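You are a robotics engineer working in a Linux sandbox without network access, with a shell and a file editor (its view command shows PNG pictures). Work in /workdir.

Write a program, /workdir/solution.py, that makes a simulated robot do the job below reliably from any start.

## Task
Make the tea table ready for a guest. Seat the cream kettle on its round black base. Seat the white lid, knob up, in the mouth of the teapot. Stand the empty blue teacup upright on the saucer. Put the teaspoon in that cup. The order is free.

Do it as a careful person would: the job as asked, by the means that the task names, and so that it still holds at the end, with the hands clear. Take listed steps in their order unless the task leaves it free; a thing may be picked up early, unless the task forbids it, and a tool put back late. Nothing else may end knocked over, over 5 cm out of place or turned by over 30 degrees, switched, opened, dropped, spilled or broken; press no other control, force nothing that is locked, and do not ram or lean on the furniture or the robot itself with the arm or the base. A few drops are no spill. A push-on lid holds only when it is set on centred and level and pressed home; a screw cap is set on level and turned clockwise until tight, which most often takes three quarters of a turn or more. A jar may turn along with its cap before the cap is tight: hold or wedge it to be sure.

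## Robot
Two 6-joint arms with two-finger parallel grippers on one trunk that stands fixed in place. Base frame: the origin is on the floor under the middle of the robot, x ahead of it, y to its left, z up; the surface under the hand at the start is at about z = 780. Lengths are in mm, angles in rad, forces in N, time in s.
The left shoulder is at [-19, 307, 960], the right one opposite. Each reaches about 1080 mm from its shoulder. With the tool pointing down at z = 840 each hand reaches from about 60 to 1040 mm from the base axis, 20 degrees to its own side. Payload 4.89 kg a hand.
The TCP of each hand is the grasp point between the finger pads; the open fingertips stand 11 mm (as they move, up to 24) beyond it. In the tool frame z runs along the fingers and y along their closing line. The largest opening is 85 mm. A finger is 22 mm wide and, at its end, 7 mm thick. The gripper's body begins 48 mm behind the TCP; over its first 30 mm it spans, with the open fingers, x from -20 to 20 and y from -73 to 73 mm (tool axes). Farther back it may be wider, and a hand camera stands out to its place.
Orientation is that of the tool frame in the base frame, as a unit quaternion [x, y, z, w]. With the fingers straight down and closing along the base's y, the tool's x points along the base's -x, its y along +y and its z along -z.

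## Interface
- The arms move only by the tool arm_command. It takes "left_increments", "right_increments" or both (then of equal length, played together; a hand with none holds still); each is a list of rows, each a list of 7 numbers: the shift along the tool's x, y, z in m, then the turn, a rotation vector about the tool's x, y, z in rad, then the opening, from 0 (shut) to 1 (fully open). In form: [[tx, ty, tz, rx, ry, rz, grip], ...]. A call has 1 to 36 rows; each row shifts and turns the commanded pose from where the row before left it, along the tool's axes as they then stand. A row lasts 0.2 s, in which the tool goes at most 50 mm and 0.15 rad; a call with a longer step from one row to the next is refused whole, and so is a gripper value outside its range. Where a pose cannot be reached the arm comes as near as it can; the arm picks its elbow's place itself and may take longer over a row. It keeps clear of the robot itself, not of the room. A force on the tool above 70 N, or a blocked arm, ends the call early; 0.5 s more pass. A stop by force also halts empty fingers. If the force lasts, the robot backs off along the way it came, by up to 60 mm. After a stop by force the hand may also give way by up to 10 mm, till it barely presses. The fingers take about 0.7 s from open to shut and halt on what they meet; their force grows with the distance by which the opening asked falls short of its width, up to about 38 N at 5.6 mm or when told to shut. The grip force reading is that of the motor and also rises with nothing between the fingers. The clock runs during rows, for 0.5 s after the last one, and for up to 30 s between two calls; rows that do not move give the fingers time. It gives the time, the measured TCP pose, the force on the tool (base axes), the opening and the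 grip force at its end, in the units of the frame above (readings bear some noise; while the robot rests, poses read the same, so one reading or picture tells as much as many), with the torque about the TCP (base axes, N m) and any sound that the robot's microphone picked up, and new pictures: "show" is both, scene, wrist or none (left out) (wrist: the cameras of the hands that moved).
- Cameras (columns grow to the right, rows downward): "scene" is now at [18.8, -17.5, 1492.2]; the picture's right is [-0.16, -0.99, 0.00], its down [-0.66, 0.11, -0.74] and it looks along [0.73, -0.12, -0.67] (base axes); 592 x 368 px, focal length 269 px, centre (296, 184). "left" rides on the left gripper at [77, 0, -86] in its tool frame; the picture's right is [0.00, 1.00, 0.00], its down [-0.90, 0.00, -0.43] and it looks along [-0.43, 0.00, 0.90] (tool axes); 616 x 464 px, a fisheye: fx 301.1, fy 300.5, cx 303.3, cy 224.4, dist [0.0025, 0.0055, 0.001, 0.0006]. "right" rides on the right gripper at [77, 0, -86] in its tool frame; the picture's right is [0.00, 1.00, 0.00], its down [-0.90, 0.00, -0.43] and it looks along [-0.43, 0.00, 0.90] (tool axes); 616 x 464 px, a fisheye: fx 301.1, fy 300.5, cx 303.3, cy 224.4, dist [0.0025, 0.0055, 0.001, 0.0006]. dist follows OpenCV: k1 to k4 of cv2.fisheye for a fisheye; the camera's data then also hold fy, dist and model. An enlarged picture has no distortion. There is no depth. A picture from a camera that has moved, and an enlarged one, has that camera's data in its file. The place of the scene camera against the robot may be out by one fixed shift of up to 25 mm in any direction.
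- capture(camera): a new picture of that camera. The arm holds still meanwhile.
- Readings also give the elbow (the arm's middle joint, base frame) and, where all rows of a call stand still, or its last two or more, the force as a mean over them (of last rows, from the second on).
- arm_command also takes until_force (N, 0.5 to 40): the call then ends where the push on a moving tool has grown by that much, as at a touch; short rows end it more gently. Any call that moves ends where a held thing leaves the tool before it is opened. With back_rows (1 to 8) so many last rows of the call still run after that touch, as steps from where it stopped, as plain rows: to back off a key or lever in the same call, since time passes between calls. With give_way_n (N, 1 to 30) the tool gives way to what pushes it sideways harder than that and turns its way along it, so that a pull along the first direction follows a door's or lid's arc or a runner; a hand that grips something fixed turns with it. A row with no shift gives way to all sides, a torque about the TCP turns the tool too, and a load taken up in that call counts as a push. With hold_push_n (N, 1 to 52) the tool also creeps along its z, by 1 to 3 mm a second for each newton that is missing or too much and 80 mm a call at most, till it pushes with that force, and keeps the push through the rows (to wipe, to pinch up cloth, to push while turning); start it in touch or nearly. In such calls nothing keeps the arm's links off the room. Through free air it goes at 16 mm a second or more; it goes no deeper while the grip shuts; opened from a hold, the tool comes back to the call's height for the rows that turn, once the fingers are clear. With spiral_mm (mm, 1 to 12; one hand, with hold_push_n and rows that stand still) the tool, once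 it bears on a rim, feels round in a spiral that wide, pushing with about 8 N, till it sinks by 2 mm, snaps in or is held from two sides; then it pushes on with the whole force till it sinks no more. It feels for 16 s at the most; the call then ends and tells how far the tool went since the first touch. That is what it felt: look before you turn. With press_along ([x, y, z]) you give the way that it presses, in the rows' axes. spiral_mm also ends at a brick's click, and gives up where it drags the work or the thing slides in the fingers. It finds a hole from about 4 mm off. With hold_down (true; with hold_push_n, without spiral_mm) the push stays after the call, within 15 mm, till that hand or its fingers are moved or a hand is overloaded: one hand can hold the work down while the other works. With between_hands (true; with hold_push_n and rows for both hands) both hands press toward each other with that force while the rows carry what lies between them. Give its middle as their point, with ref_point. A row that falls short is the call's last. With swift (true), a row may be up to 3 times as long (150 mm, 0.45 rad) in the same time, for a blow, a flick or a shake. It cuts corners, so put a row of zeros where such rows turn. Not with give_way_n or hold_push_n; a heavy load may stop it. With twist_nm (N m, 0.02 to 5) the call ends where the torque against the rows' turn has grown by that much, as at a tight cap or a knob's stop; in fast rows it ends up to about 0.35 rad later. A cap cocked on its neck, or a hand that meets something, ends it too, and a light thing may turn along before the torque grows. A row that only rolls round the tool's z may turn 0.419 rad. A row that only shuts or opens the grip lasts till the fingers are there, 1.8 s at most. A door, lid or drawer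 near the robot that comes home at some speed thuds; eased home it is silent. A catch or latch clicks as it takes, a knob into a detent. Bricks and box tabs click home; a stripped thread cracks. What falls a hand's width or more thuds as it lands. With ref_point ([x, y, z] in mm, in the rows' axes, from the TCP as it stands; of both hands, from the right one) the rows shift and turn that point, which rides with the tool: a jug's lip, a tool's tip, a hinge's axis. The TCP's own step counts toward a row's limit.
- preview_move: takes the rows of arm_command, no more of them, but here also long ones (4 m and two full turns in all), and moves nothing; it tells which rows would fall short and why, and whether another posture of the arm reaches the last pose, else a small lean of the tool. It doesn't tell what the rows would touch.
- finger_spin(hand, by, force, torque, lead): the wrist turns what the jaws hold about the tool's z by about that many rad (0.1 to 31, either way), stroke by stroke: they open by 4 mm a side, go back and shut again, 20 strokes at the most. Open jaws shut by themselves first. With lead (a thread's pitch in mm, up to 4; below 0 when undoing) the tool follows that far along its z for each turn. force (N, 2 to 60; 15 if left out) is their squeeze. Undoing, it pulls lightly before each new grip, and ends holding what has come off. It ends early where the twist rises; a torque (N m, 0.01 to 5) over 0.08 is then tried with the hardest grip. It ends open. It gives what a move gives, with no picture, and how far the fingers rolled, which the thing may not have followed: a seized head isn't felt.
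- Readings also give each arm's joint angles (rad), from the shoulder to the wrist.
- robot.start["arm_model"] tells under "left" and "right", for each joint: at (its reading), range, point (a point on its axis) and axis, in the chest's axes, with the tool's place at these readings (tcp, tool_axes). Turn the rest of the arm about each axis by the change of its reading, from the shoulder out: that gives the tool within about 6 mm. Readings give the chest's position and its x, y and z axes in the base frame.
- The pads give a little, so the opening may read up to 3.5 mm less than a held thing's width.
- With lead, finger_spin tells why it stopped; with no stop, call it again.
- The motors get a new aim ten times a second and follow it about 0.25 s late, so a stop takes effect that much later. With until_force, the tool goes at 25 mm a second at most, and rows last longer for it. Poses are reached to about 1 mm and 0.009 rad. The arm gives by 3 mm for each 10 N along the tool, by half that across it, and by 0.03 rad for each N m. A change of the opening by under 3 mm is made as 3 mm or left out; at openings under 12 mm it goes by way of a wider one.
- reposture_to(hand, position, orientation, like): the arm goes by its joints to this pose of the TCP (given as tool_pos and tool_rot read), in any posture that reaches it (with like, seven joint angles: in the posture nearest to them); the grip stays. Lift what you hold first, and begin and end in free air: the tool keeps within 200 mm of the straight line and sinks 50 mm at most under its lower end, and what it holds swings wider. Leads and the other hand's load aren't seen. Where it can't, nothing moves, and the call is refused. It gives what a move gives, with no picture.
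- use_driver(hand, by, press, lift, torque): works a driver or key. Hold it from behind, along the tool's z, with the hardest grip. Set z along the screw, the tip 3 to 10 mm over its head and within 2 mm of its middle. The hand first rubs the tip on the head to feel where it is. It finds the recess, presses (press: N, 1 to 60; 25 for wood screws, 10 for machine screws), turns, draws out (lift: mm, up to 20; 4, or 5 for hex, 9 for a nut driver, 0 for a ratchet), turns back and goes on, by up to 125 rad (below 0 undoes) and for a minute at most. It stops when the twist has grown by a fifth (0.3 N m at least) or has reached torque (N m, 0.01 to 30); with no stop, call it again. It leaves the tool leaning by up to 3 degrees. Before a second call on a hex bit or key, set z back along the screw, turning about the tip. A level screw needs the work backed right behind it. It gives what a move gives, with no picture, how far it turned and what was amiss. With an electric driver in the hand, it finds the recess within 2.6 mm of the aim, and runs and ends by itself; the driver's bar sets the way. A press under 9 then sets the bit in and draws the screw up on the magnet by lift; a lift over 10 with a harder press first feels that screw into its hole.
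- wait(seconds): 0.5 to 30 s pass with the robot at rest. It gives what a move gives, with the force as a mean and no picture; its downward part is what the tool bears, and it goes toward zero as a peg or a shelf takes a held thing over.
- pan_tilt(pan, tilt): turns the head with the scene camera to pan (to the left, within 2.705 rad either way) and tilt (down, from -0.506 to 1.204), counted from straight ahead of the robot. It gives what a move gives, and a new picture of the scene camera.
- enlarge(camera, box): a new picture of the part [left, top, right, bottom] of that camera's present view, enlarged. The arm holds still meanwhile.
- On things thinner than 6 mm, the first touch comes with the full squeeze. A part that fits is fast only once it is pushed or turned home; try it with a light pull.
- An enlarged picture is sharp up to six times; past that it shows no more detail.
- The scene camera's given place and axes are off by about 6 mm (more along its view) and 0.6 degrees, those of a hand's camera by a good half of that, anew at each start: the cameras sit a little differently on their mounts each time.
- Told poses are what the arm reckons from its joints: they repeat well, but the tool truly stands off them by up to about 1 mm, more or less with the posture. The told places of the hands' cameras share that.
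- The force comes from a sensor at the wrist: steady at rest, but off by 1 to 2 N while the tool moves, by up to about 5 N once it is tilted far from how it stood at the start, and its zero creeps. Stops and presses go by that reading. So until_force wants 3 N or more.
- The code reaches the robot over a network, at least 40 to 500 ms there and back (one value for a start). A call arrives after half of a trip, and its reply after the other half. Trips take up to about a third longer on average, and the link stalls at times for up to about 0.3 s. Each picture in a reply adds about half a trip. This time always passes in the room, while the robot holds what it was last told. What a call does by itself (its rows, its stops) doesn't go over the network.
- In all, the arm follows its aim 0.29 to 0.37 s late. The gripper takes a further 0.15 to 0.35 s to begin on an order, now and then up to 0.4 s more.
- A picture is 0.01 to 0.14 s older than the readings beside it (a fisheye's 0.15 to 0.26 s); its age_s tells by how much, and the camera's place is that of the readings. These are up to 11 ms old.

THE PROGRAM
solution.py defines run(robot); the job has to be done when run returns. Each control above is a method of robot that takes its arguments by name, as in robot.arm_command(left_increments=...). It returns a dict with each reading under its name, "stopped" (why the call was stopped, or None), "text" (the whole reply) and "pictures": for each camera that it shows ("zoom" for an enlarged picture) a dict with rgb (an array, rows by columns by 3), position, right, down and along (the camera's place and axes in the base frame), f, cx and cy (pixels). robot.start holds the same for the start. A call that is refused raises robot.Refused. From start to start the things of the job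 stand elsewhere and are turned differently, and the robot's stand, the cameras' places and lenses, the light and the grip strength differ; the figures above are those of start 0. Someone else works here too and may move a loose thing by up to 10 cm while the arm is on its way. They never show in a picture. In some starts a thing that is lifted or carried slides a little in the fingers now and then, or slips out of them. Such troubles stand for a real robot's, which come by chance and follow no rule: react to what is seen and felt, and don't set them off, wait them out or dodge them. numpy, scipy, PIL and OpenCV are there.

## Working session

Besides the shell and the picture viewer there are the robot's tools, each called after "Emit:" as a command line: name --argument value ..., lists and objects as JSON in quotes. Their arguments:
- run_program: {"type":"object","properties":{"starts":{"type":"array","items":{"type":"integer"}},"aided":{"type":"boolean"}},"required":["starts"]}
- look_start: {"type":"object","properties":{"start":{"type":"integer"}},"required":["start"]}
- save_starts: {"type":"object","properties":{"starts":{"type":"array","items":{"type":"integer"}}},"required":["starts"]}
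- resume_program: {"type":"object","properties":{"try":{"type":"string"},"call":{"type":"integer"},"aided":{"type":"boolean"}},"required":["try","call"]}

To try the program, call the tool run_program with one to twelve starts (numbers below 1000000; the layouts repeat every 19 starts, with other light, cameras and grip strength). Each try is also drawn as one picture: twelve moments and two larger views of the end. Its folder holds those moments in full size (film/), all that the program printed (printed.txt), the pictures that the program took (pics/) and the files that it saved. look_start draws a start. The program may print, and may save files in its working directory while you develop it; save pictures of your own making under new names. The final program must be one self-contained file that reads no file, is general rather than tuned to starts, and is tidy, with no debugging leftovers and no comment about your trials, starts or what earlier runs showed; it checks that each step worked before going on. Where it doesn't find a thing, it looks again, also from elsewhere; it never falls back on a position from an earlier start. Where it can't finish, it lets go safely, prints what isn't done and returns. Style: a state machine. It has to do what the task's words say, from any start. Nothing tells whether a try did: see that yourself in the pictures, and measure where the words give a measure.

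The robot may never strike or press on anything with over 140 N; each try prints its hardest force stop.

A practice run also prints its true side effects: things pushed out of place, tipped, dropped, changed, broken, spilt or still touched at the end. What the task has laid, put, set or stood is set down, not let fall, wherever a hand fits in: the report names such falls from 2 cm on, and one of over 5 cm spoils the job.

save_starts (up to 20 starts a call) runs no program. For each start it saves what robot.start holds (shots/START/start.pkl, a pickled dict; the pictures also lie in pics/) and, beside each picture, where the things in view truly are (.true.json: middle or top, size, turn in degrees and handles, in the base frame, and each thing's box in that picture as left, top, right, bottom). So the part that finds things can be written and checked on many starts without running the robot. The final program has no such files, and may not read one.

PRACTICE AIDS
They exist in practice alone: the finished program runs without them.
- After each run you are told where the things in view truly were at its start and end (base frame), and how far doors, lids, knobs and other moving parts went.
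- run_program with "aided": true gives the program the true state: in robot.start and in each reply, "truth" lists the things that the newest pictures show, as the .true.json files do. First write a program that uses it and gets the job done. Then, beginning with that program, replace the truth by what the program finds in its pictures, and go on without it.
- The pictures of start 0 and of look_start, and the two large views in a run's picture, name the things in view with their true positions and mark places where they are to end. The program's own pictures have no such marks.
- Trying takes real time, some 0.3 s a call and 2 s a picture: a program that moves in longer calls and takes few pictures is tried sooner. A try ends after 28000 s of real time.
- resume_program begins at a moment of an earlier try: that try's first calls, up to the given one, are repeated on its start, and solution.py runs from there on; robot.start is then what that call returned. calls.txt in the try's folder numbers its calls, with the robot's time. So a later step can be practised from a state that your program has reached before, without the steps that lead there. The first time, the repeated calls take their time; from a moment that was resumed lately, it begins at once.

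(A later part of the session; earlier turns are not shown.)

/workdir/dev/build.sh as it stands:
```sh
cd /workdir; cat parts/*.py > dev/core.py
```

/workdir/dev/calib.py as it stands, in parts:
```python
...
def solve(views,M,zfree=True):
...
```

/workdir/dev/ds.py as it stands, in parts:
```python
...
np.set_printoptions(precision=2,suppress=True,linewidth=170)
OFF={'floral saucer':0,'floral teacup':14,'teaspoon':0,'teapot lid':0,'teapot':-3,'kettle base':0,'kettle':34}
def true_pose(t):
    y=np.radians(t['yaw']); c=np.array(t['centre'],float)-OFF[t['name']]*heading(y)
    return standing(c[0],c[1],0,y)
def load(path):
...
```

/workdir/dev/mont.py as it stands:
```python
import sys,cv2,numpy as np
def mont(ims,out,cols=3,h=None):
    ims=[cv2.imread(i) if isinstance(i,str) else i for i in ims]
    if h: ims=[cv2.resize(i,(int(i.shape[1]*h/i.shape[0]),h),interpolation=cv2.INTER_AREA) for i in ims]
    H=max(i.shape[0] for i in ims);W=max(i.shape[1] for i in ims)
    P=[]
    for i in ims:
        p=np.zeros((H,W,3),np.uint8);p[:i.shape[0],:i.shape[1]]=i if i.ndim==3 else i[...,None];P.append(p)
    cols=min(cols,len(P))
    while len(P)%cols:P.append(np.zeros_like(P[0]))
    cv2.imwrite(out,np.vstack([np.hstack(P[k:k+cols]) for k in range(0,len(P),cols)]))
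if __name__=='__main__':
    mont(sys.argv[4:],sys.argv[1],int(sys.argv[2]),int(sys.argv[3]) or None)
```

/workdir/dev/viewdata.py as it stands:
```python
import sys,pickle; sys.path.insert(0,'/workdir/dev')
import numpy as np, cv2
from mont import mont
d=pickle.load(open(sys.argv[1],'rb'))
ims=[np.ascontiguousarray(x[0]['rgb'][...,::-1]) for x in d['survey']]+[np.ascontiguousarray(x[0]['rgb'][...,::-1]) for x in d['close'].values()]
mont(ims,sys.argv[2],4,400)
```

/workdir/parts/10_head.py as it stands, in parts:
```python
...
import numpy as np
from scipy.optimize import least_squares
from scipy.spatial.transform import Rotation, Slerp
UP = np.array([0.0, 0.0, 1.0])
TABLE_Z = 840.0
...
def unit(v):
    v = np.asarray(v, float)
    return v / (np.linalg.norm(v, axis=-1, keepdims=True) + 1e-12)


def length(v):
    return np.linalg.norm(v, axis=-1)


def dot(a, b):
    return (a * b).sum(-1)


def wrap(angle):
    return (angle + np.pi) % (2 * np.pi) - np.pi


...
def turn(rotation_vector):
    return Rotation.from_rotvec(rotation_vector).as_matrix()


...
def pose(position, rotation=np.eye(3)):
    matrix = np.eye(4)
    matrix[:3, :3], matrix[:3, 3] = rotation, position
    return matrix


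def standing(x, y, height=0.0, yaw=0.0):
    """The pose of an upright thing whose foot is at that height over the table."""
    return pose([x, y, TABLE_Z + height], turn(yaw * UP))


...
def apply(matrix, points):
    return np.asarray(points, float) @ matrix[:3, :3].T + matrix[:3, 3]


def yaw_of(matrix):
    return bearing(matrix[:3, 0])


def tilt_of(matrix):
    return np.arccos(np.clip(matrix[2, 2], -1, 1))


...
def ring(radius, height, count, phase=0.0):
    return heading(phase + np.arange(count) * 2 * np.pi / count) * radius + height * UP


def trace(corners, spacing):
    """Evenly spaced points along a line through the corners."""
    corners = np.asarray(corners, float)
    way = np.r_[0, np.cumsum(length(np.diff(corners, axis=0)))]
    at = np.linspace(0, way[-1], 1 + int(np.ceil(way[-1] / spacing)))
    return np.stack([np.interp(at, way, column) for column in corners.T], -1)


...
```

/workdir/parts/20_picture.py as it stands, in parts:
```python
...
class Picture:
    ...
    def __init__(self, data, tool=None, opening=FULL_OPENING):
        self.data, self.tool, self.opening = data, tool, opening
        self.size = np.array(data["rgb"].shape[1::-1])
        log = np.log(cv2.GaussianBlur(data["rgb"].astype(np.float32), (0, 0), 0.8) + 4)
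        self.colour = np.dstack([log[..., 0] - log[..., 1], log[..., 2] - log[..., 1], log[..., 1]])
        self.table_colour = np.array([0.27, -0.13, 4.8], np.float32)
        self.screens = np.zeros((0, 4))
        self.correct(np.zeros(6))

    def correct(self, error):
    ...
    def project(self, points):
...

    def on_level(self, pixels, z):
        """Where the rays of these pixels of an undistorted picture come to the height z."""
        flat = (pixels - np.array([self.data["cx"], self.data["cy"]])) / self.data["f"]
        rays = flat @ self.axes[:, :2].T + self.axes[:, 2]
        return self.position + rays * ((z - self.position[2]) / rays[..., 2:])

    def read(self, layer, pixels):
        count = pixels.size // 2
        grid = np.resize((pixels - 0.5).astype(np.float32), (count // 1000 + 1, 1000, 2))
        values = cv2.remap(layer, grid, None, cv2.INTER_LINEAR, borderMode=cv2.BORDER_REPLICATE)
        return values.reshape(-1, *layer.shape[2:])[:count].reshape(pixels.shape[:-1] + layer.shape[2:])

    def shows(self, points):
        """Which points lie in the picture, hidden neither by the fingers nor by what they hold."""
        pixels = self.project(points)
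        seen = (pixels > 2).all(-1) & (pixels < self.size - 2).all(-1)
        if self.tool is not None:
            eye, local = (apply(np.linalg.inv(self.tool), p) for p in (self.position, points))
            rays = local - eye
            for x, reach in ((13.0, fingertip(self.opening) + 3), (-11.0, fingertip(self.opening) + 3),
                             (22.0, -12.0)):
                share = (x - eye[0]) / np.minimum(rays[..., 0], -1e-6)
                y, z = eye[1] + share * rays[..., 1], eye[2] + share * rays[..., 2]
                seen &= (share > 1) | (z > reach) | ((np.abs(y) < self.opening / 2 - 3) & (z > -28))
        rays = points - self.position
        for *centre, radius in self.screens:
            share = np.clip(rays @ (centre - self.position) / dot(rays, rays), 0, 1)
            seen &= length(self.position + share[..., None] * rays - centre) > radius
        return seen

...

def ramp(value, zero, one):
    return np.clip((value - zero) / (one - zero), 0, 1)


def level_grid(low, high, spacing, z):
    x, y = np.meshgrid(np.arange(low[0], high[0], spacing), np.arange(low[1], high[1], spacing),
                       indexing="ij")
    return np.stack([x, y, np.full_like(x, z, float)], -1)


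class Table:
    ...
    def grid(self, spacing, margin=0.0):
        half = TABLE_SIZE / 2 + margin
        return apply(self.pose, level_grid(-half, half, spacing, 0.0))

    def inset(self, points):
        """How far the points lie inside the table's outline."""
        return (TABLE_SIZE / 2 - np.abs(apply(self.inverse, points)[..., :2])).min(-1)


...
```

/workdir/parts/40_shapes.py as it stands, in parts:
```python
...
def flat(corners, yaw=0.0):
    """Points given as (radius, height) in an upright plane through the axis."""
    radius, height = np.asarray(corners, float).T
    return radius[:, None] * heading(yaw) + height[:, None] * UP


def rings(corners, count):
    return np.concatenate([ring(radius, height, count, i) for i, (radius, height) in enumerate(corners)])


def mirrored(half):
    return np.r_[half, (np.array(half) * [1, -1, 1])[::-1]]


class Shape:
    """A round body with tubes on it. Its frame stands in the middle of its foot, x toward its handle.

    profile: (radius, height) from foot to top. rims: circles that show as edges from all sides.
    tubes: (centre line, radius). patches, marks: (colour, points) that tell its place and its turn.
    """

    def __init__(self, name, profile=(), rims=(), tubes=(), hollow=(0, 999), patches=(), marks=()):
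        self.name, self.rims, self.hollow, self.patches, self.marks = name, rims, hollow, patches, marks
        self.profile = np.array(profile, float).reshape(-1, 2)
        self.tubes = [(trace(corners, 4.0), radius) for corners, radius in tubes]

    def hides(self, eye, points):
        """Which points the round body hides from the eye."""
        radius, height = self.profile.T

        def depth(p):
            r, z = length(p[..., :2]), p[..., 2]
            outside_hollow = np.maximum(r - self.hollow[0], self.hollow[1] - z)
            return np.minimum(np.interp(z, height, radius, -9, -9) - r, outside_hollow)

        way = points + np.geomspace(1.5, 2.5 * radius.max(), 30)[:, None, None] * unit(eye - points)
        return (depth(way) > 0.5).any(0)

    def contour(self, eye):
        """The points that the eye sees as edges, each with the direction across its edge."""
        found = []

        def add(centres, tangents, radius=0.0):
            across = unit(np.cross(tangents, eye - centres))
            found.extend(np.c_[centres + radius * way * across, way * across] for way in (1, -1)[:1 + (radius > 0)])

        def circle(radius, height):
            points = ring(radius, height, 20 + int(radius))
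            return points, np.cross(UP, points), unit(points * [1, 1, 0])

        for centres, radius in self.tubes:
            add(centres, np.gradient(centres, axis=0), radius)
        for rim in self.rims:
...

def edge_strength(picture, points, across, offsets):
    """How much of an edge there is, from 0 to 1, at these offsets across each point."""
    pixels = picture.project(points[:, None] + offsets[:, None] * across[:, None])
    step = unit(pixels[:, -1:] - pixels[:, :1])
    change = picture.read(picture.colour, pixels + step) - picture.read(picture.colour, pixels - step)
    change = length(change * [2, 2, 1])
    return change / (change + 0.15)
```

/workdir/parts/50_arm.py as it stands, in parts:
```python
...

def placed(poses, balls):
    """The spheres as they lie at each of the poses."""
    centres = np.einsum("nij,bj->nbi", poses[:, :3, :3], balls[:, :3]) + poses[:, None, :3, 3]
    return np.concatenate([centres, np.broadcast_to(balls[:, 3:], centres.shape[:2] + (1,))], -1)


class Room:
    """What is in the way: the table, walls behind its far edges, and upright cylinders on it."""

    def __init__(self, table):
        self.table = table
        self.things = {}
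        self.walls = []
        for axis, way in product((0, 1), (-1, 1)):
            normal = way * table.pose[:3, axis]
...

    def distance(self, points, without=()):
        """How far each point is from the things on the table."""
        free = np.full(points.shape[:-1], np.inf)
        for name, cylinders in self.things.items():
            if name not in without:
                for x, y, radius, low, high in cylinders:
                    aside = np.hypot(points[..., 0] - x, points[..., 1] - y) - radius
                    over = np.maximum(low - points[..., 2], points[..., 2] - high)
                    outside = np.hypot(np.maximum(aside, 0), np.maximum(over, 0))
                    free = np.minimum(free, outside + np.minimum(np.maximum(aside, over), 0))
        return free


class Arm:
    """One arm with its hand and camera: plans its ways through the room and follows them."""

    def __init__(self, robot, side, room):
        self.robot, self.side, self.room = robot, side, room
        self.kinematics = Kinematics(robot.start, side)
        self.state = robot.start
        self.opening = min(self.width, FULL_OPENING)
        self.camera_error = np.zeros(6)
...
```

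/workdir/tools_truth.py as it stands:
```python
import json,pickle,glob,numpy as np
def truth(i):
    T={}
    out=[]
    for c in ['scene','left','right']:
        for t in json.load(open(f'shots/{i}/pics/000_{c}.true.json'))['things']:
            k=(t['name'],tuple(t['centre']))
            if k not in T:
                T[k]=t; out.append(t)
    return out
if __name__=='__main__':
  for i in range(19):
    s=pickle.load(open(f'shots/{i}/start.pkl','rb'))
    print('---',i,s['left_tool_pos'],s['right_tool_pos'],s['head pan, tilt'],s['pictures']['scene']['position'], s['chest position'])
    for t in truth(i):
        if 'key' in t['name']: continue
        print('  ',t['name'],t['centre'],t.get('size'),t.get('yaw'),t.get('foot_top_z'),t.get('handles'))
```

```bash
cd /workdir && python3 - <<'EOF'
p='parts/40_shapes.py'; s=open(p).read()
s=s[:s.index("def edge_strength")]
old=s[s.index("class Shape:"):s.index("    def hides(")]
new='''class Shape:
    """A round body with tubes on it. Its frame stands in the middle of its foot, x toward its handle.

    profile: (radius, height) from foot to top. hollow: radius and floor of the space inside.
    rims: circles that show as edges from all sides. tubes: (centre line, radius).
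    bulges: further spheres that take up room. patches and marks: (colour, points) that tell
    where it stands and how it is turned.
    """

    def __init__(self, name, patches, marks=(), profile=(), hollow=(0, 999), rims=(), tubes=(), bulges=()):
        self.name, self.patches, self.marks, self.hollow, self.rims = name, patches, marks, hollow, rims
        self.profile = np.array(profile, float).reshape(-1, 2)
        self.tubes = [(trace(corners, 4.0), radius) for corners, radius in tubes]
        self.extras = np.array([(*centre, max(radius, 3.0)) for corners, radius in tubes
                                for centre in trace(corners, 1.5 * max(radius, 8.0))] + list(bulges)).reshape(-1, 4)
        skin = [(*centre, 4.0) for radius, height in (trace(profile, 14.0) if profile else ())
                for centre in ring(max(radius - 4, 0), max(height, 4), 1 + int(radius / 2))]
        self.balls = np.r_[self.extras, np.reshape(skin, (-1, 4))]
        self.middle = (self.balls[:, :3].min(0) + self.balls[:, :3].max(0)) / 2
        self.size = (length(self.balls[:, :3] - self.middle) + self.balls[:, 3]).max()

    def cylinders(self, place):
        """Upright cylinders (x, y, radius, low, high) that enclose it."""
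        found = [(x, y, radius, z - radius, z + radius) for x, y, z, radius in placed(place[None], self.extras)[0]]
        for (r0, z0), (r1, z1) in zip(self.profile, self.profile[1:]):
            x, y, z = apply(place, (z0 + z1) / 2 * UP)
            half = abs(z1 - z0) / 2 + max(r0, r1) * np.sin(tilt_of(place))
            found.append((x, y, max(r0, r1), z - half, z + half))
        return np.array(found)

'''
s=s.replace(old,new)
s+='''CUP = Shape(
    "cup", profile=[(21.8, 0), (24, 8), (36.7, 21.8), (40.9, 47), (41.7, 55.5)], hollow=(38.5, 20),
    rims=[(41.7, 55.5), (38.8, 55.5)],
    tubes=[(flat([(43, 48), (53, 52), (61, 48), (63, 38), (55, 26), (40, 20)]), 3.6)],
    patches=[("blue", rings([(40, 55)], 20)), ("grey", rings([(12, 55), (28, 55)], 8))],
    marks=[("grey", flat([(49, 51), (53, 52), (57, 50), (61, 48), (63, 42)]))])
SAUCER = Shape(
    "saucer", profile=[(40, 0), (68, 15.5)], hollow=(66, 4), rims=[(68, 15.5), (39.4, 5.2)],
    patches=[("table", rings([(53, 12)], 12)), ("edge", rings([(68, 15.5)], 24)), ("flower", rings([(18, 5)], 8))])
SPOON = Shape(
    "spoon", tubes=[(mirrored([(118, 0, 2.5), (115, 4.4, 2.5), (103, 4.5, 2), (88, 4.2, 3.5), (68, 3.1, 7.8),
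                               (48, 2, 12.2), (33, 1.6, 12.6), (24, 3.2, 10.8), (18, 8.9, 9.5), (10, 12.6, 10),
                               (0, 13.9, 10), (-10, 11.5, 10.2), (-18, 7, 10.8), (-22, 0, 10.8)]), 0.0)],
    bulges=[(0, 0, 8, 8)],
    patches=[("grey", rings([(3, 9), (9, 9)], 5)), ("table", rings([(30, 5)], 12))],
    marks=[("grey", flat(trace([(68, 8), (88, 3.5), (112, 2)], 6))),
           ("table", mirrored(trace([(40, 13, 4), (115, 15, 2)], 15)))])
LID = Shape(
    "lid", profile=[(36, 0), (36, 7), (42.8, 8.4), (42.8, 10.5), (27, 18), (6, 24.8), (5, 29), (9.7, 33.5),
                    (9.2, 38.4), (6.9, 40.4)],
    patches=[("pale", rings([(15, 21), (35, 14)], 10)), ("table", rings([(54, 8)], 16))])
TEAPOT = Shape(
    "teapot", profile=[(44.6, 0), (53, 11.6), (67.7, 41), (70.8, 57), (69.4, 73.5), (61.6, 99.5), (55.7, 107),
                       (42.6, 111.5), (41.5, 117.5)], hollow=(39.5, 90), rims=[(39.1, 117), (39.1, 111)],
    tubes=[(flat([(72, 93), (90, 95), (107, 88), (118, 72), (112, 54), (90, 39), (70, 30)]), 8.0),
           (flat([(-90, 66), (-107, 96), (-121, 115)]), 8.0)],
    patches=[("pale", rings([(50, 109), (45, 112)], 10)), ("shade", rings([(10, 117), (26, 117)], 6)),
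             ("table", rings([(100, 10)], 16))],
    marks=[("pale", flat([(80, 95), (92, 95), (104, 90), (114, 79), (118, 68), (-100, 85), (-115, 107)])),
           ("table", mirrored([(100, 25, 90), (115, 25, 75), (140, 0, 75)]))])
BASE = Shape(
    "base", profile=[(89.8, 2), (89.8, 23)], hollow=(79, 19), rims=[(89.8, 23)],
    patches=[("dark", rings([(30, 20), (60, 20), (82, 22)], 10)), ("table", rings([(104, 12)], 16))])
KETTLE = Shape(
    "kettle", profile=[(78, 2), (78.5, 16), (69.4, 109.5), (60, 197), (30, 206)], rims=[(78.5, 16), (60, 197)],
    tubes=[(flat([(68, 178), (96, 180.5), (111, 175), (120, 163), (122.5, 150), (126, 72), (123, 57.5),
                  (112, 46), (84, 38)]), 11.0)],
    bulges=[(-14, 0, 218, 14), (-62, 0, 188, 16), (64, 0, 200, 8), (49, -81, 20, 12), (58, -97, 20, 18)],
    patches=[("dark", rings([(15, 206), (45, 202)], 8)), ("pale", rings([(68, 130), (75, 60)], 12))],
    marks=[("dark", flat(trace([(80, 180), (111, 175), (122.5, 150), (126, 72)], 15)))])
SHAPES = (KETTLE, BASE, TEAPOT, CUP, LID, SAUCER, SPOON)


'''
open(p,'w').write(s)

p='parts/20_picture.py'; s=open(p).read()
s=s.replace('''        self.screens = np.zeros((0, 4))
''','''        self.screens = np.zeros((0, 4))
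        self.layers = {}
''')
s=s.replace('''

def ramp(value''','''
    def layer(self, colour):
        """Per pixel, from 0 to 1: how well it has this colour, and whether the room shows there."""
        if not self.layers:
            red, blue, bright = np.moveaxis(self.colour - self.table_colour, -1, 0)
            grey, slope = ramp(red, -0.06, -0.12), np.hypot(*np.gradient(bright + blue))
            layers = {
                "table": ramp(np.abs(red), 0.11, 0.06) * ramp(bright, -1.1, -0.8),
                "grey": grey,
                "pale": grey * ramp(bright, -0.6, -0.1),
                "shade": grey * ramp(bright, 0.0, -0.5),
                "dark": ramp(bright, -0.5, -0.85) * ramp(red, 0.15, 0.05),
                "blue": spread_out(ramp(blue - red, 0.24, 0.32) * ramp(blue, 0.03, 0.08), 3),
                "flower": spread_out(ramp(np.abs(red), 0.12, 0.25), 6),
                "edge": spread_out(ramp(slope, 0.015, 0.04), 2)}
            pixels = level_grid((0, 0), self.size, 8, 0).transpose(1, 0, 2)[..., :2] + 4
            free = self.shows(self.position + 1000 * self.rays(pixels)).astype(np.float32)
            free = cv2.resize(free, None, fx=8, fy=8)[:self.size[1], :self.size[0]]
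            self.layers = {name: np.dstack([layer * free, free]).astype(np.float32) for name, layer in layers.items()}
        return self.layers[colour]


def spread_out(layer, pixels):
    return cv2.blur(cv2.dilate(layer, np.ones((2 * pixels - 1,) * 2)), (pixels + 1,) * 2)


def ramp(value''')
old=s[s.index("    def on_level("):s.index("    def read(")]
new='''    def rays(self, pixels):
        """The rays of these pixels of an undistorted picture."""
        side = (pixels - np.array([self.data["cx"], self.data["cy"]])) / self.data["f"]
        return unit(side @ self.axes[:, :2].T + self.axes[:, 2])

    def on_level(self, pixels, z):
        rays = self.rays(pixels)
        return self.position + rays * ((z - self.position[2]) / rays[..., 2:])

'''
s=s.replace(old,new)
s=s.replace('''        seen = (pixels > 2).all(-1) & (pixels < self.size - 2).all(-1)
''','''        seen = (pixels > 6).all(-1) & (pixels < self.size - 6).all(-1)
''').replace('''            pixels = level_grid((0, 0), self.size, 8, 0).transpose(1, 0, 2)[..., :2] + 4
''','''            pixels = level_grid((0, 0), self.size, 8, 0).transpose(1, 0, 2)[..., :2] + 4
''')
open(p,'w').write(s)

# placed() is needed by shapes and arm alike
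p='parts/50_arm.py'; s=open(p).read()
blk=s[s.index("def placed("):s.index("class Room:")]
s=s.replace(blk,'')
old=s[s.index("    def distance(self"):s.index("class Arm:")]
new='''    def distance(self, points, without=()):
        """How far each point is from the things on the table."""
        cylinders = [row for name, rows in self.things.items() if name not in without for row in rows]
        x, y, radius, low, high = np.reshape(cylinders, (-1, 5)).T
        aside = np.hypot(points[..., 0:1] - x, points[..., 1:2] - y) - radius
        over = np.maximum(low - points[..., 2:], points[..., 2:] - high)
        outside = np.hypot(np.maximum(aside, 0), np.maximum(over, 0))
        return (outside + np.minimum(np.maximum(aside, over), 0)).min(-1, initial=np.inf)


'''
s=s.replace(old,new)
open(p,'w').write(s)
p='parts/10_head.py'; s=open(p).read()
s=s.replace("def yaw_of(",blk+"def yaw_of(")
open(p,'w').write(s)
EOF
cat > parts/45_find.py <<'EOF'
# ---------------------------------------------------------------- finding things

TRIALS = np.r_[np.zeros((1, 6)), np.random.default_rng(0).uniform(-1, 1, (2500, 6))]


def likeness(patches, places, pictures):
    """From 0 to 1 for each place: do the patches have their colours there?"""
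    score = np.ones(len(places))
    for colour, points in patches:
        points = placed(places, points)
        hits, seen = np.moveaxis(sum(p.read(p.layer(colour), p.project(points)).mean(1) for p in pictures), -1, 0)
        score *= hits / np.maximum(seen, 0.4)
    return score ** (1 / len(patches))


def edge_strength(picture, points, across, offsets):
    """How much of an edge there is, from 0 to 1, at these offsets across each point."""
    pixels = picture.project(points[:, None] + offsets[:, None] * across[:, None])
    step = unit(pixels[:, -1:] - pixels[:, :1])
    change = picture.read(picture.colour, pixels + step) - picture.read(picture.colour, pixels - step)
    change = length(change * [2, 2, 1])
    return change / (change + 0.15)


def fit_edges(shape, place, pictures, leeway):
    """Move the shape, by about its leeway (3 shifts, 3 turns), till its contour lies on edges.

    Gives the place and the share of the visible contour that then has an edge.
    """
    leeway, moved, grain, share = np.array(leeway, float), np.zeros(6), 0.25, 0.0
    for searching in (True, False, False):
        centre = apply(place, shape.middle * UP)
        reach = leeway[:3].max() + leeway[3:].max() * shape.size + 2 if searching else 4.0
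        offsets = np.arange(-reach, reach, grain)
        slopes, strengths, blur = [], [], []
        for picture in pictures:
            points, across = shape.contour(apply(np.linalg.inv(place), picture.position))
            points, across = apply(place, points), across @ place[:3, :3].T
            seen = picture.shows(points)
            if seen.any():
                points, across = points[seen], across[seen]
                slopes.append(np.c_[across, np.cross(points - centre, across)] * leeway)
                strengths.append(edge_strength(picture, points, across, offsets))
                blur.append(0.4 + length(points - picture.position) / picture.data["f"])
        if sum(map(len, slopes)) < 20:
            return place, 0.0
        slopes, strengths, blur = map(np.concatenate, (slopes, strengths, blur))
        rows, step = np.arange(len(slopes)), np.zeros(6)
        for scale in (1.0, 0.35, 0.12) if searching else ():
            smooth = gaussian_filter1d(strengths, 0.1 * reach * scale / grain, axis=1)
            trials = step + scale * TRIALS
            at = np.clip((trials @ slopes.T + reach) / grain + 0.5, 0, len(offsets) - 1).astype(int)
            step = trials[(smooth[rows, at].mean(1) - 0.005 * dot(trials, trials)).argmax()]
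        peaks = strengths * (strengths >= maximum_filter1d(strengths, 5, axis=1)) * (strengths > 0.25)
        for _ in range(4):
            miss = (offsets - (slopes @ step)[:, None]) / blur[:, None]
            support = peaks * np.exp(-miss ** 2 / 2)
            weights = support.max(1) / blur ** 2
            step = np.linalg.solve(slopes.T @ (slopes * weights[:, None]) + 4 * np.eye(6),
                                   slopes.T @ (weights * offsets[support.argmax(1)]) - 4 * moved)
        share = (peaks * (np.abs(miss) < 1)).any(1).mean()
        moved += step
        spin = turn(step[3:] * leeway[3:])
        place = pose(centre + step[:3] * leeway[:3] + spin @ (place[:3, 3] - centre), spin @ place[:3, :3])
    return place, share


def find(shape, pictures, room, near=None, reach=150.0, height=0.0, beside=()):
    """The most likely place of an upright thing on the table, and how sure it is (0 to 1)."""
    points = room.table.grid(6.0).reshape(-1, 3) + height * UP
    if near is not None:
        points = points[length(points[:, :2] - near[:2, 3]) < reach]
    points = points[room.distance(points + 8 * UP, [shape.name, "clutter", *beside]) > 5]
    places = np.tile(np.eye(4), (len(points), 1, 1))
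    places[:, :3, 3] = points
    scores = likeness(shape.patches, places, pictures)
    best = (None, 0.0)
    for _ in range(4):
        if not len(scores) or scores.max() < max(0.25, best[1]):
            break
        place = places[scores.argmax()]
        scores[length(points - place[:3, 3]) < 25] = 0
        if shape.marks:
            turned = np.array([pose(place[:3, 3] + shift, turn(yaw * UP)) for shift in (0, *ring(3.0, 0, 5))
                               for yaw in np.arange(0, 2 * np.pi, 0.05)])
            place = turned[likeness(shape.marks, turned, pictures).argmax()]
        place, share = fit_edges(shape, place, pictures, [10, 10, 0, 0, 0, 0.1 * bool(shape.marks)])
        sure = likeness([*shape.patches, *shape.marks], place[None], pictures)[0] * share
        best = max(best, (place, sure), key=lambda entry: entry[1])
    return best


def find_clutter(pictures, room):
    """Cylinders around whatever else stands on the table."""
    levels = np.arange(50, 240, 20)
    points = room.table.grid(8.0, -10)[None] + levels[:, None, None, None] * UP
    bare = seen = 0
    for picture in pictures:
        pixels = picture.project(points)
        table, free = np.moveaxis(picture.read(picture.layer("table"), pixels), -1, 0)
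        before_table = room.table.inset(picture.on_level(pixels, TABLE_Z)) > 0
        bare, seen = bare + table * before_table, seen + free * before_table
    filled = (seen > 1.5) & (bare < 0.2 * seen) & (room.distance(points[0], ["clutter"]) > 25)
    count, labels = cv2.connectedComponents(
        cv2.morphologyEx(filled[0].astype(np.uint8), cv2.MORPH_OPEN, np.ones((4, 4))))
    found = []
    for label in range(1, count):
        blob = labels == label
        (x, y), radius = cv2.minEnclosingCircle(points[0, blob, :2].astype(np.float32))
        solid = np.cumprod(filled[:, blob].mean(1) > 0.25).sum()
        found.append((x, y, radius + 12, TABLE_Z, TABLE_Z + levels[solid - 1] + 20))
    return found


EOF
sed -i 's/^from scipy.optimize import least_squares/from scipy.ndimage import gaussian_filter1d, maximum_filter1d\nfrom scipy.optimize import least_squares/' parts/10_head.py
sh dev/build.sh
python3 - <<'EOF'
p='/workdir/dev/ds.py'; s=open(p).read()
s=s.replace("OFF={'floral saucer':0,'floral teacup':14,'teaspoon':0,'teapot lid':0,'teapot':-3,'kettle base':0,'kettle':34}",
"OFF={'floral saucer':0,'floral teacup':12.4,'teaspoon':-48,'teapot lid':0,'teapot':-3,'kettle base':0,'kettle':31.5}\nSH={'kettle':KETTLE,'kettle base':BASE,'teapot':TEAPOT,'floral teacup':CUP,'teapot lid':LID,'floral saucer':SAUCER,'teaspoon':SPOON}")
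s=s.replace("return standing(c[0],c[1],0,y)","return standing(c[0],c[1],0,y+np.pi*(t['name']=='teaspoon'))")
open(p,'w').write(s)
EOF
cat > dev/t_find.py <<'EOF'
from ds import *
import time
def err(sh,p,t):
    if p is None: return 'NONE'
    return f'{(p-t)[:2,3]} yaw {np.degrees(wrap(yaw_of(p)-yaw_of(t)))*bool(sh.marks):.1f}'
for q in sys.argv[1:]:
    d=load(f'/workdir/runs/{q}/data.pkl');print(q)
    room=Room(d['T'])
    for n,sh in SH.items():
        t0=time.time();p,s=find(sh,d['S'],room);t1=time.time()
        o=f'  {sh.name:7s} {s:.2f} {err(sh,p,d["P"][n]):28s} {t1-t0:.1f}s'
        if p is not None:
            room.things[sh.name]=sh.cylinders(p)
            if n in d['C']:
                p2,s2=find(sh,[d['C'][n]],room,near=p);o+=f' | close {s2:.2f} {err(sh,p2,d["P"][n]):28s} {time.time()-t1:.1f}s'
        print(o)
    print(np.array(find_clutter(d['S'],room)).round(),[t['centre'] for n,t in d['truth'].items() if n=='milk jug'])
EOF
cd dev && python3 t_find.py 010_start2 010_start7 011_start3
```

```text
010_start2Traceback (most recent call last):
  File "/workdir/dev/t_find.py", line 10, in <module>
    t0=time.time();p,s=find(sh,d['S'],room);t1=time.time()
                       ~~~~^^^^^^^^^^^^^^^^
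  File "/workdir/dev/core.py", line 572, in find
    scores = likeness(shape.patches, places, pictures)
  File "/workdir/dev/core.py", line 506, in likeness
    points = placed(places, points)
  File "/workdir/dev/core.py", line 91, in placed
    return np.concatenate([centres, np.broadcast_to(balls[:, 3:], centres.shape[:2] + (1,))], -1)
                                    ~~~~~~~~~~~~~~~^^^^^^^^^^^^^^^^^^^^^^^^^^^^^^^^^^^^^^^^
    return _broadcast_to(array, shape, subok=subok, readonly=True)
    it = np.nditer(
        (array,), flags=['multi_index', 'refs_ok', 'zerosize_ok'] + extras,
        op_flags=['readonly'], itershape=shape, order='C')
ValueError: operands could not be broadcast together with remapped shapes [original->remapped]: (16,0)  and requested shape (13617,16,1)
```

```bash
cd /workdir && python3 - <<'EOF'
p='parts/10_head.py'; s=open(p).read()
old=s[s.index("def placed("):s.index("def yaw_of(")]
new='''def placed(poses, points):
    """The points, or spheres (x, y, z, radius), as they lie at each of the poses."""
    moved = np.tile(np.asarray(points, float), (len(poses), 1, 1))
    moved[..., :3] = points[:, :3] @ poses[:, :3, :3].transpose(0, 2, 1) + poses[:, None, :3, 3]
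    return moved


'''
s=s.replace(old,new);open(p,'w').write(s)
EOF
sh dev/build.sh; cd dev && python3 t_find.py 010_start2 010_start7 011_start3
```

```text
010_start2
  kettle  0.83 [ 0.24 -0.29] yaw 0.1        0.6s | close 0.76 [ 0.39 -0.38] yaw 0.2        0.1s
  base    0.92 [0.83 0.81] yaw -0.0         0.3s | close 0.98 [-0.74  0.38] yaw -0.0       0.0s
  teapot  0.72 [-0.34 -0.19] yaw 0.2        0.5s | close 0.69 [-0.63 -0.32] yaw -0.5       0.2s
  cup     0.90 [-0.17  0.18] yaw 0.8        0.3s | close 0.93 [-0.53  0.08] yaw 1.1        0.0s
  lid     0.98 [-0.48  0.14] yaw 0.0        0.2s | close 0.98 [-0.26 -0.3 ] yaw 0.0        0.0s
  saucer  0.79 [-0.52  0.21] yaw -0.0       0.3s | close 0.69 [-0.45  0.62] yaw -0.0       0.0s
  spoon   0.94 [-0.32 -0.18] yaw 0.6        0.2s
[[ 521.  -14.   46.  840.  950.]
 [ 627.   78.   49.  840.  990.]
 [1062. -292.   92.  840.  970.]] [[626.0, 74.0, 890.0]]
010_start7
  kettle  0.75 [-1.07 -0.92] yaw -0.6       0.7s | close 0.72 [-0.97 -0.55] yaw -0.6       0.1s
  base    0.59 [-1.68 -0.43] yaw 0.0        0.4s
  teapot  0.71 [-0.58 -1.42] yaw 0.4        0.4s | close 0.72 [-0.25 -0.96] yaw -0.1       0.1s
  cup     0.89 [-1.55 -0.16] yaw -0.1       0.2s | close 0.92 [-1.36  0.22] yaw -0.5       0.0s
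  lid     0.94 [-1.65  0.22] yaw 0.0        0.2s | close 0.94 [-1.48  0.11] yaw 0.0        0.0s
  saucer  0.72 [-1.05  0.4 ] yaw -0.0       0.3s | close 0.75 [-0.83  0.42] yaw -0.0       0.0s
  spoon   0.91 [-0.04 -0.4 ] yaw 0.8        0.1s | close 0.89 [-1.25 -0.48] yaw 0.9        0.0s
[[ 332.  458.   29.  840.  930.]
 [ 346.  586.   49.  840.  950.]
 [1051.  588.  107.  840.  970.]] [[328.0, 591.0, 890.0]]
011_start3
  kettle  0.64 [ 0.76 -0.59] yaw -0.5       0.8s | close 0.66 [ 0.92 -0.39] yaw -163.6     0.1s
  base    0.82 [0.95 0.07] yaw -0.0         0.3s | close 0.83 [0.18 0.01] yaw -0.0         0.0s
  teapot  0.70 [-0.29 -0.19] yaw -0.0       0.7s | close 0.64 [-0.44  0.01] yaw 0.0        0.1s
  cup     0.92 [-0.04  0.04] yaw -0.7       0.3s | close 0.93 [-0.06 -0.32] yaw -0.9       0.0s
  lid     0.97 [ 0.18 -0.28] yaw 0.0        0.3s | close 0.97 [-0.38 -0.59] yaw 0.0        0.0s
  saucer  0.74 [ 0.69 -0.3 ] yaw -0.0       0.3s | close 0.72 [ 0.11 -0.82] yaw -0.0       0.0s
  spoon   0.96 [-0.08  0.23] yaw -0.1       0.2s | close 0.95 [ 0.21 -0.73] yaw 0.1        0.0s
[[ 590.   40.   38.  840.  950.]
 [ 689.  122.   58.  840.  970.]
 [1121. -372.  101.  840.  990.]
 [1037. -559.   39.  840.  910.]] [[688.0, 136.0, 890.0]]
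```

```bash
cd /workdir && python3 - <<'EOF'
p='parts/45_find.py'; s=open(p).read()
s=s[:s.index("def find_clutter")]+'''def find_clutter(pictures, room):
    """Cylinders around whatever else stands on the table."""
    levels = np.arange(55, 240, 20)
    points = room.table.grid(8.0, -10)[None] + levels[:, None, None, None] * UP
    bare = seen = 0
    for picture in pictures:
        votes = picture.layer("table").copy()
        for x, y, radius, low, high in room.cylinders(["clutter"]):
            corners = picture.project(rings([(radius + 5, low - 5), (radius + 5, high + 5)], 16) + (x, y, 0))
            if np.abs(corners).max() < 3000:
                cv2.fillConvexPoly(votes, cv2.convexHull(corners.astype(np.int32)), (0, 0))
        pixels = picture.project(points)
        table, free = np.moveaxis(picture.read(votes, pixels), -1, 0)
        before_table = room.table.inset(picture.on_level(pixels, TABLE_Z)) > 0
        bare, seen = bare + table * before_table, seen + free * before_table
    filled = (seen > 1.5) & (bare < 0.2 * seen)
    count, labels = cv2.connectedComponents(
        cv2.morphologyEx(filled[0].astype(np.uint8), cv2.MORPH_OPEN, np.ones((4, 4))))
    found = []
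    for label in range(1, count):
        blob = labels == label
        (x, y), radius = cv2.minEnclosingCircle(points[0, blob, :2].astype(np.float32))
        solid = np.cumprod(filled[:, blob].mean(1) > 0.3).sum()
        found.append((x, y, max(radius + 12, 50), TABLE_Z, TABLE_Z + max(levels[solid - 1] + 10, 75)))
    return found


'''
open(p,'w').write(s)
p='parts/50_arm.py'; s=open(p).read()
s=s.replace('''        cylinders = [row for name, rows in self.things.items() if name not in without for row in rows]
        x, y, radius, low, high = np.reshape(cylinders, (-1, 5)).T
''','''        x, y, radius, low, high = self.cylinders(without).T
''').replace('''    def distance(self, points''','''    def cylinders(self, without):
        return np.reshape([row for name, rows in self.things.items() if name not in without for row in rows], (-1, 5))

    def distance(self, points''')
open(p,'w').write(s)
p='parts/40_shapes.py'; s=open(p).read()
s=s.replace('''(122.5, 150), (126, 72)], 15)))])''','''(122.5, 150), (126, 72)], 15))),
           ("light", mirrored(trace([(85, 24, 180), (120, 24, 165), (126, 24, 80)], 25)))])''')
open(p,'w').write(s)
p='parts/20_picture.py'; s=open(p).read()
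s=s.replace('''                "blue":''','''                "light": ramp(bright, -0.85, -0.5),
                "blue":''')
open(p,'w').write(s)
EOF
sh dev/build.sh; cd dev && python3 t_find.py 010_start2 010_start7 011_start3 | grep -v -E "lid|saucer|spoon|base|cup"; cat ktest.py | head -80
```

```text
010_start2
  kettle  0.67 [ 0.17 -0.28] yaw 0.1        0.8s | close 0.71 [ 0.4  -0.38] yaw 0.2        0.1s
  teapot  0.72 [-0.34 -0.19] yaw 0.2        0.5s | close 0.69 [-0.63 -0.32] yaw -0.5       0.1s
[[518. -11.  50. 840. 925.]
 [624.  87.  50. 840. 965.]] [[626.0, 74.0, 890.0]]
010_start7
  kettle  0.50 [ 3.9  -2.13] yaw -0.2       0.7s | close 0.71 [-1.04 -0.57] yaw -0.6       0.1s
  teapot  0.71 [-0.58 -1.42] yaw 0.4        0.4s | close 0.72 [-0.25 -0.96] yaw -0.1       0.1s
[[350. 570.  50. 840. 945.]] [[328.0, 591.0, 890.0]]
011_start3
  kettle  0.61 [ 0.76 -0.59] yaw -0.5       0.9s | close 0.68 [ 0.66 -0.5 ] yaw -0.5       0.1s
  teapot  0.70 [-0.29 -0.19] yaw -0.0       0.5s | close 0.64 [-0.44  0.01] yaw 0.0        0.1s
[[582.  32.  50. 840. 945.]
 [689. 122.  58. 840. 945.]] [[688.0, 136.0, 890.0]]
import sys; sys.path.insert(0,'/workdir/dev')
from lib import *
np.set_printoptions(precision=2,suppress=True,linewidth=150)
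def run_tests(robot,tests,lift=50,flip=False):
    L=Arm(robot,'left');A=Arm(robot,'right')
    L.move([450,150,1150],tool_frame(-.8,.8))
    L.move(*look_pose([900,-510,980],-.95,1.0,600,0,.25))
    A.last=L.last
    def kettle(tag=''):
        cam=robot.start['pictures']['scene']
        u,v=project(cam,[np.array([930,-520,960.])])[0]
        r=robot.enlarge(camera='scene',box=[int(u-70),int(v-50),int(u+70),int(v+45)])
        k=truths(r)['kettle']
        if tag: print('   kettle',tag,k['centre'],k['yaw'],'TILT',k['tilt'],k['foot_top_z'])
        h=heading(np.radians(k['yaw']))
        return np.array([*k['centre'][:2],840.])-34*h,h
    def test(name,rz,lean,swing=0,roll=0,spin=0,grip=.6,hold=0,back=90,side=0):
        o,h=kettle()
        p=o+rz[0]*h+rz[1]*UP+side*np.cross(UP,h)
        az=np.arctan2(-h[1],-h[0])
        R=tool_frame(az,np.radians(lean),np.radians(spin))
        R=rot(UP*np.radians(swing))@rot(h*np.radians(roll))@R
        q,e=A.kin.ik(p,R,A.q,100);print('==',name,rz,lean,swing,roll,spin,q,round(e,1))
        if e>1: return
        A.move(p-back*R[:,2]+40*UP,R,grip)
        A.move(p-back*R[:,2],R,grip)
        A.move(p,R,step=15);A.wait();F0,T0=A.get('contact_force'),A.get('torque')
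        def info(t): print('  ',t,'dp',A.p-p,'F',A.get('contact_force')-F0,'T',A.get('torque')-T0,'w',A.get('width'),'ff',A.get('finger_force'))
        A.set_grip(hold,2);A.wait();info('shut')
        robot.capture(camera='right')
        A.move(A.p+lift*UP,step=5);A.wait(2);info('lift')
        kettle('up');robot.capture(camera='right')
        robot.enlarge(camera='left',box=[218,60,398,240])
        A.move(p,R,step=5);A.wait()
        A.set_grip(grip,3)
        A.move(p-back*R[:,2],R,grip,step=20)
        A.move(A.p+40*UP)
    if flip:
        p=np.array([700,-480,1150.]);R=tool_frame(0,1.57,np.pi)
        q,e=A.kin.ik(p,R,[-.3,0,1.5,.3,-1.57,0],100);print(q,e)
        A.last=robot.reposture_to(hand='right',position=list(p),orientation=list(Rot.from_matrix(R).as_quat()),like=[*q[:2],0,*q[2:]]);A.info('flip');print(A.q)
    else: A.move([700,-480,1150],tool_frame(0,.6,0))
    for t in tests: test(**t)
    return L,A
```

```bash
cd /workdir && python3 dev/viewdata.py runs/010_start7/data.pkl /tmp/v7.png; python3 - <<'EOF'
import sys; sys.path.insert(0,'/workdir')
from tools_truth import truth
import numpy as np, json,glob
for i in range(19):
    T=[]
    for f in glob.glob(f'/workdir/shots/{i}/pics/*.true.json'):
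        j=json.load(open(f)); T+= j if isinstance(j,list) else j.get('things',j.get('truth',[]))
    D={(t['name'],tuple(t['centre'])):t for t in T if 'centre' in t}
    jug=[np.array(c[:2]) for n,c in D if n=='milk jug']
    cups=[np.array(c[:2]) for n,c in D if n=='floral teacup' and c[2]<1000]
    if not jug: print(i,'no jug');continue
    pink=min(cups,key=lambda c:np.linalg.norm(c-jug[0]))
    o=f'{i} jug {jug[0]} pink {pink}'
    for n,c in D:
        if n in('teaspoon','floral saucer','teapot'): o+=f' | {n} {np.linalg.norm(c[:2]-jug[0]):.0f} {np.linalg.norm(c[:2]-pink):.0f}'
    print(o)
EOF
```

```text
0 jug [678. 126.] pink [572.  49.] | teapot 297 349 | floral saucer 342 213 | teaspoon 501 429
1 jug [615. 150.] pink [510.  73.] | teapot 206 274 | floral saucer 349 243 | teaspoon 373 352
2 jug [626.  74.] pink [520.  -3.] | teapot 356 422 | floral saucer 271 184 | teaspoon 374 354
3 jug [688. 136.] pink [582.  59.] | teapot 396 431 | floral saucer 401 297 | teaspoon 223 191
4 no jug
5 jug [640. 125.] pink [534.  48.] | teapot 204 284 | floral saucer 202 143 | teaspoon 320 294
6 jug [630. 136.] pink [524.  59.] | teapot 199 276 | floral saucer 348 239 | teaspoon 320 293
7 jug [328. 591.] pink [308. 462.] | teapot 526 563 | floral saucer 343 238 | teaspoon 326 311
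8 no jug
9 no jug
10 jug [617.  65.] pink [511. -12.] | teapot 307 381 | floral saucer 283 193 | teaspoon 261 257
11 no jug
12 jug [617.  65.] pink [511. -12.] | teapot 290 379 | floral saucer 297 192 | teaspoon 372 394
13 jug [674. 122.] pink [568.  45.] | teapot 285 346 | floral saucer 317 205 | teaspoon 392 397
14 jug [710. 158.] pink [604.  80.] | teapot 312 345 | floral saucer 298 172 | teaspoon 139 132
15 jug [705. 153.] pink [599.  75.] | teapot 286 338 | floral saucer 372 241 | teaspoon 352 273
16 jug [632. 134.] pink [526.  56.] | teapot 223 287 | floral saucer 210 151 | teaspoon 320 292
17 jug [709. 157.] pink [603.  80.] | teapot 348 393 | floral saucer 394 288 | teaspoon 199 138
18 jug [701. 149.] pink [595.  72.] | teapot 242 301 | floral saucer 305 180 | teaspoon 320 294
```

View /tmp/v7.png

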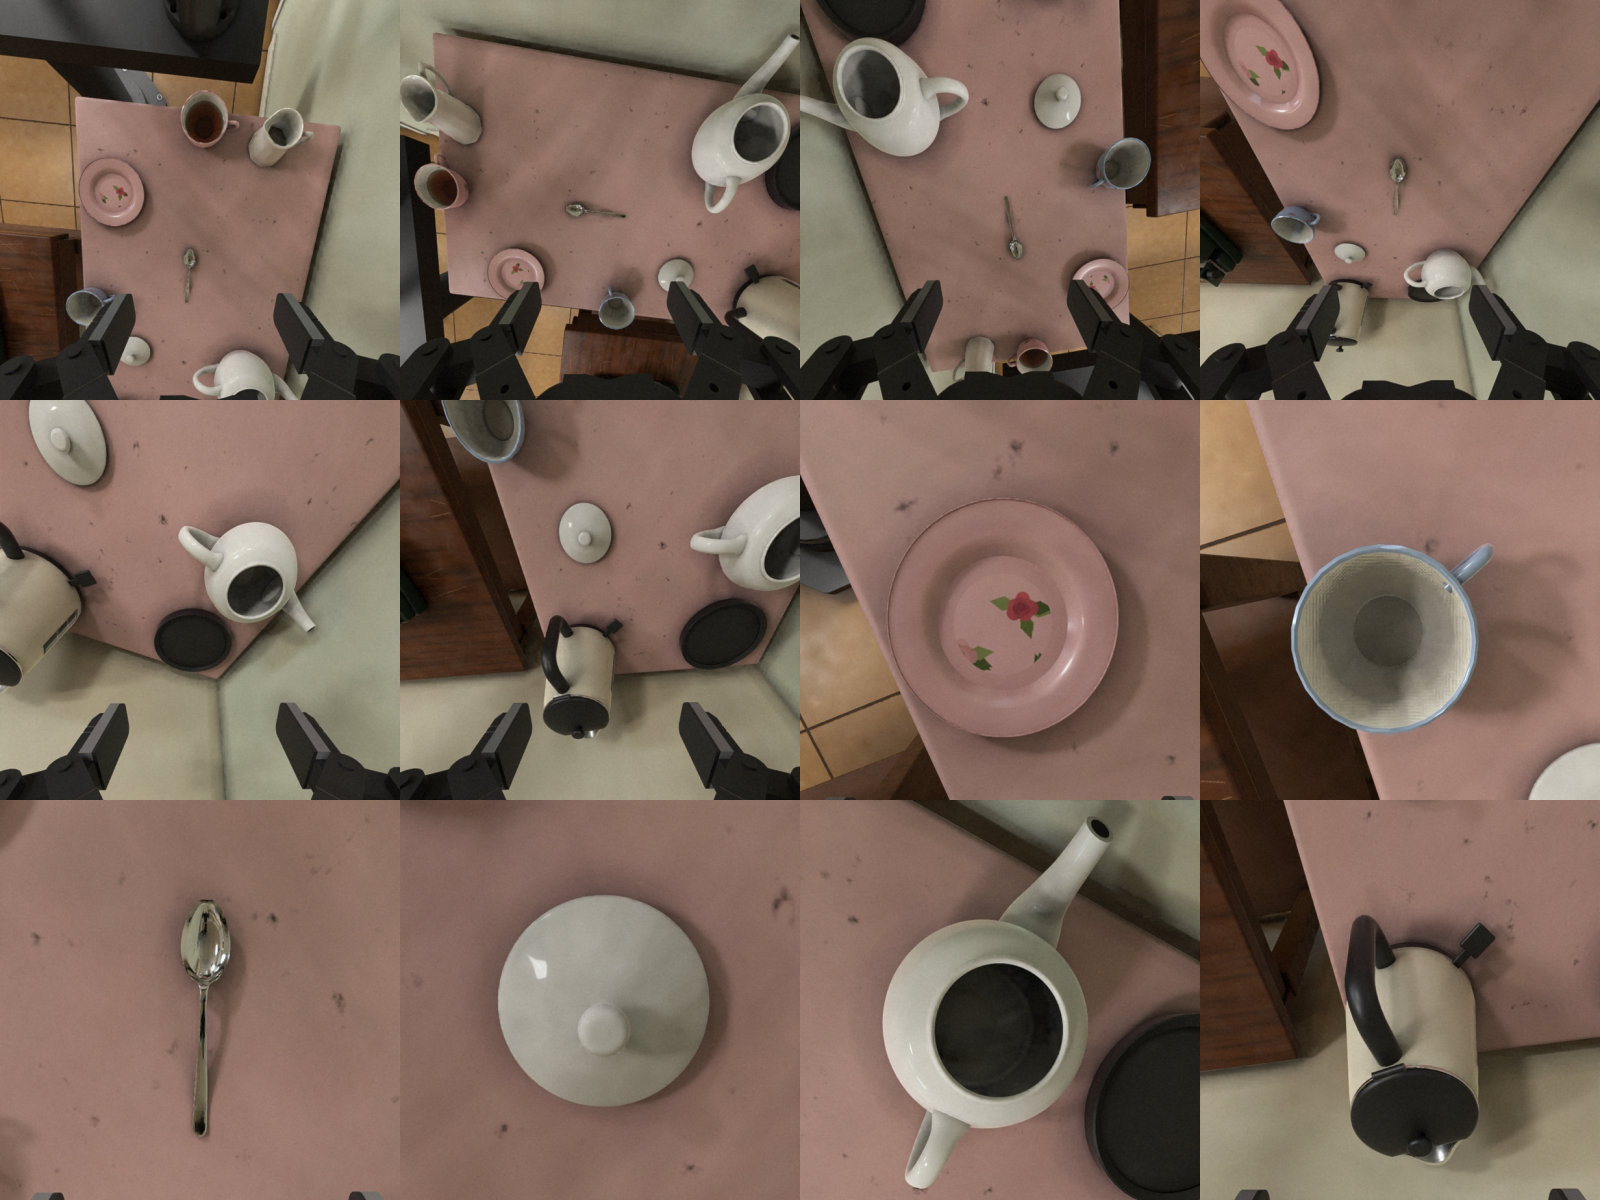

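```bash
cd /workdir && python3 - <<'EOF'
p='parts/40_shapes.py'; s=open(p).read()
old=s[s.index("CUP = Shape("):s.index("SAUCER = Shape(")]
new='''CUP_FORM = dict(
    profile=[(21.8, 0), (24, 8), (36.7, 21.8), (40.9, 47), (41.7, 55.5)], hollow=(38.5, 20),
    rims=[(41.7, 55.5), (38.8, 55.5)])
CUP = Shape(
    "cup", **CUP_FORM, tubes=[(flat([(43, 48), (53, 52), (61, 48), (63, 38), (55, 26), (40, 20)]), 3.6)],
    patches=[("blue", rings([(40, 55)], 20)), ("grey", rings([(12, 55), (28, 55)], 8))],
    marks=[("grey", flat([(49, 51), (53, 52), (57, 50), (61, 48), (63, 42)]))])
FULL_CUP = Shape(
    "full cup", **CUP_FORM, bulges=[(0, 0, 5, 52)],
    patches=[("tea", rings([(5, 40), (15, 40)], 6)), ("grey", rings([(35, 52)], 12))])
'''
s=s.replace(old,new).replace("SHAPES = (KETTLE, BASE, TEAPOT, CUP, LID, SAUCER, SPOON)","SHAPES = (KETTLE, BASE, TEAPOT, CUP, FULL_CUP, LID, SAUCER, SPOON)")
open(p,'w').write(s)
p='parts/20_picture.py'; s=open(p).read()
s=s.replace('''                "blue":''','''                "tea": ramp(red, 0.12, 0.25) * ramp(bright, -0.4, -0.8),
                "blue":''')
open(p,'w').write(s)
p='dev/t_find.py'; s=open(p).read()
s=s.replace("    print(np.array(find_cl","    p,s=find(FULL_CUP,d['S'],room);print('  full',s,p is not None and p[:2,3]);room.things['full']=FULL_CUP.cylinders(p)\n    print(np.array(find_cl")
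open(p,'w').write(s)
EOF
sh dev/build.sh; cd dev && python3 t_find.py 010_start2 010_start7 011_start3 | grep -v -E "lid|saucer|spoon|base|cup|kettle|teapot"
```

```text
010_start2
  full 0.6300234436858471 [511.76 -11.52]
[[624.  87.  50. 840. 965.]] [[626.0, 74.0, 890.0]]
010_start7
  full 0.6715999567034078 [306.91 450.34]
[[350. 570.  50. 840. 945.]] [[328.0, 591.0, 890.0]]
011_start3
  full 0.6632434634902228 [573.58  50.24]
[[689. 122.  58. 840. 945.]] [[688.0, 136.0, 890.0]]
```

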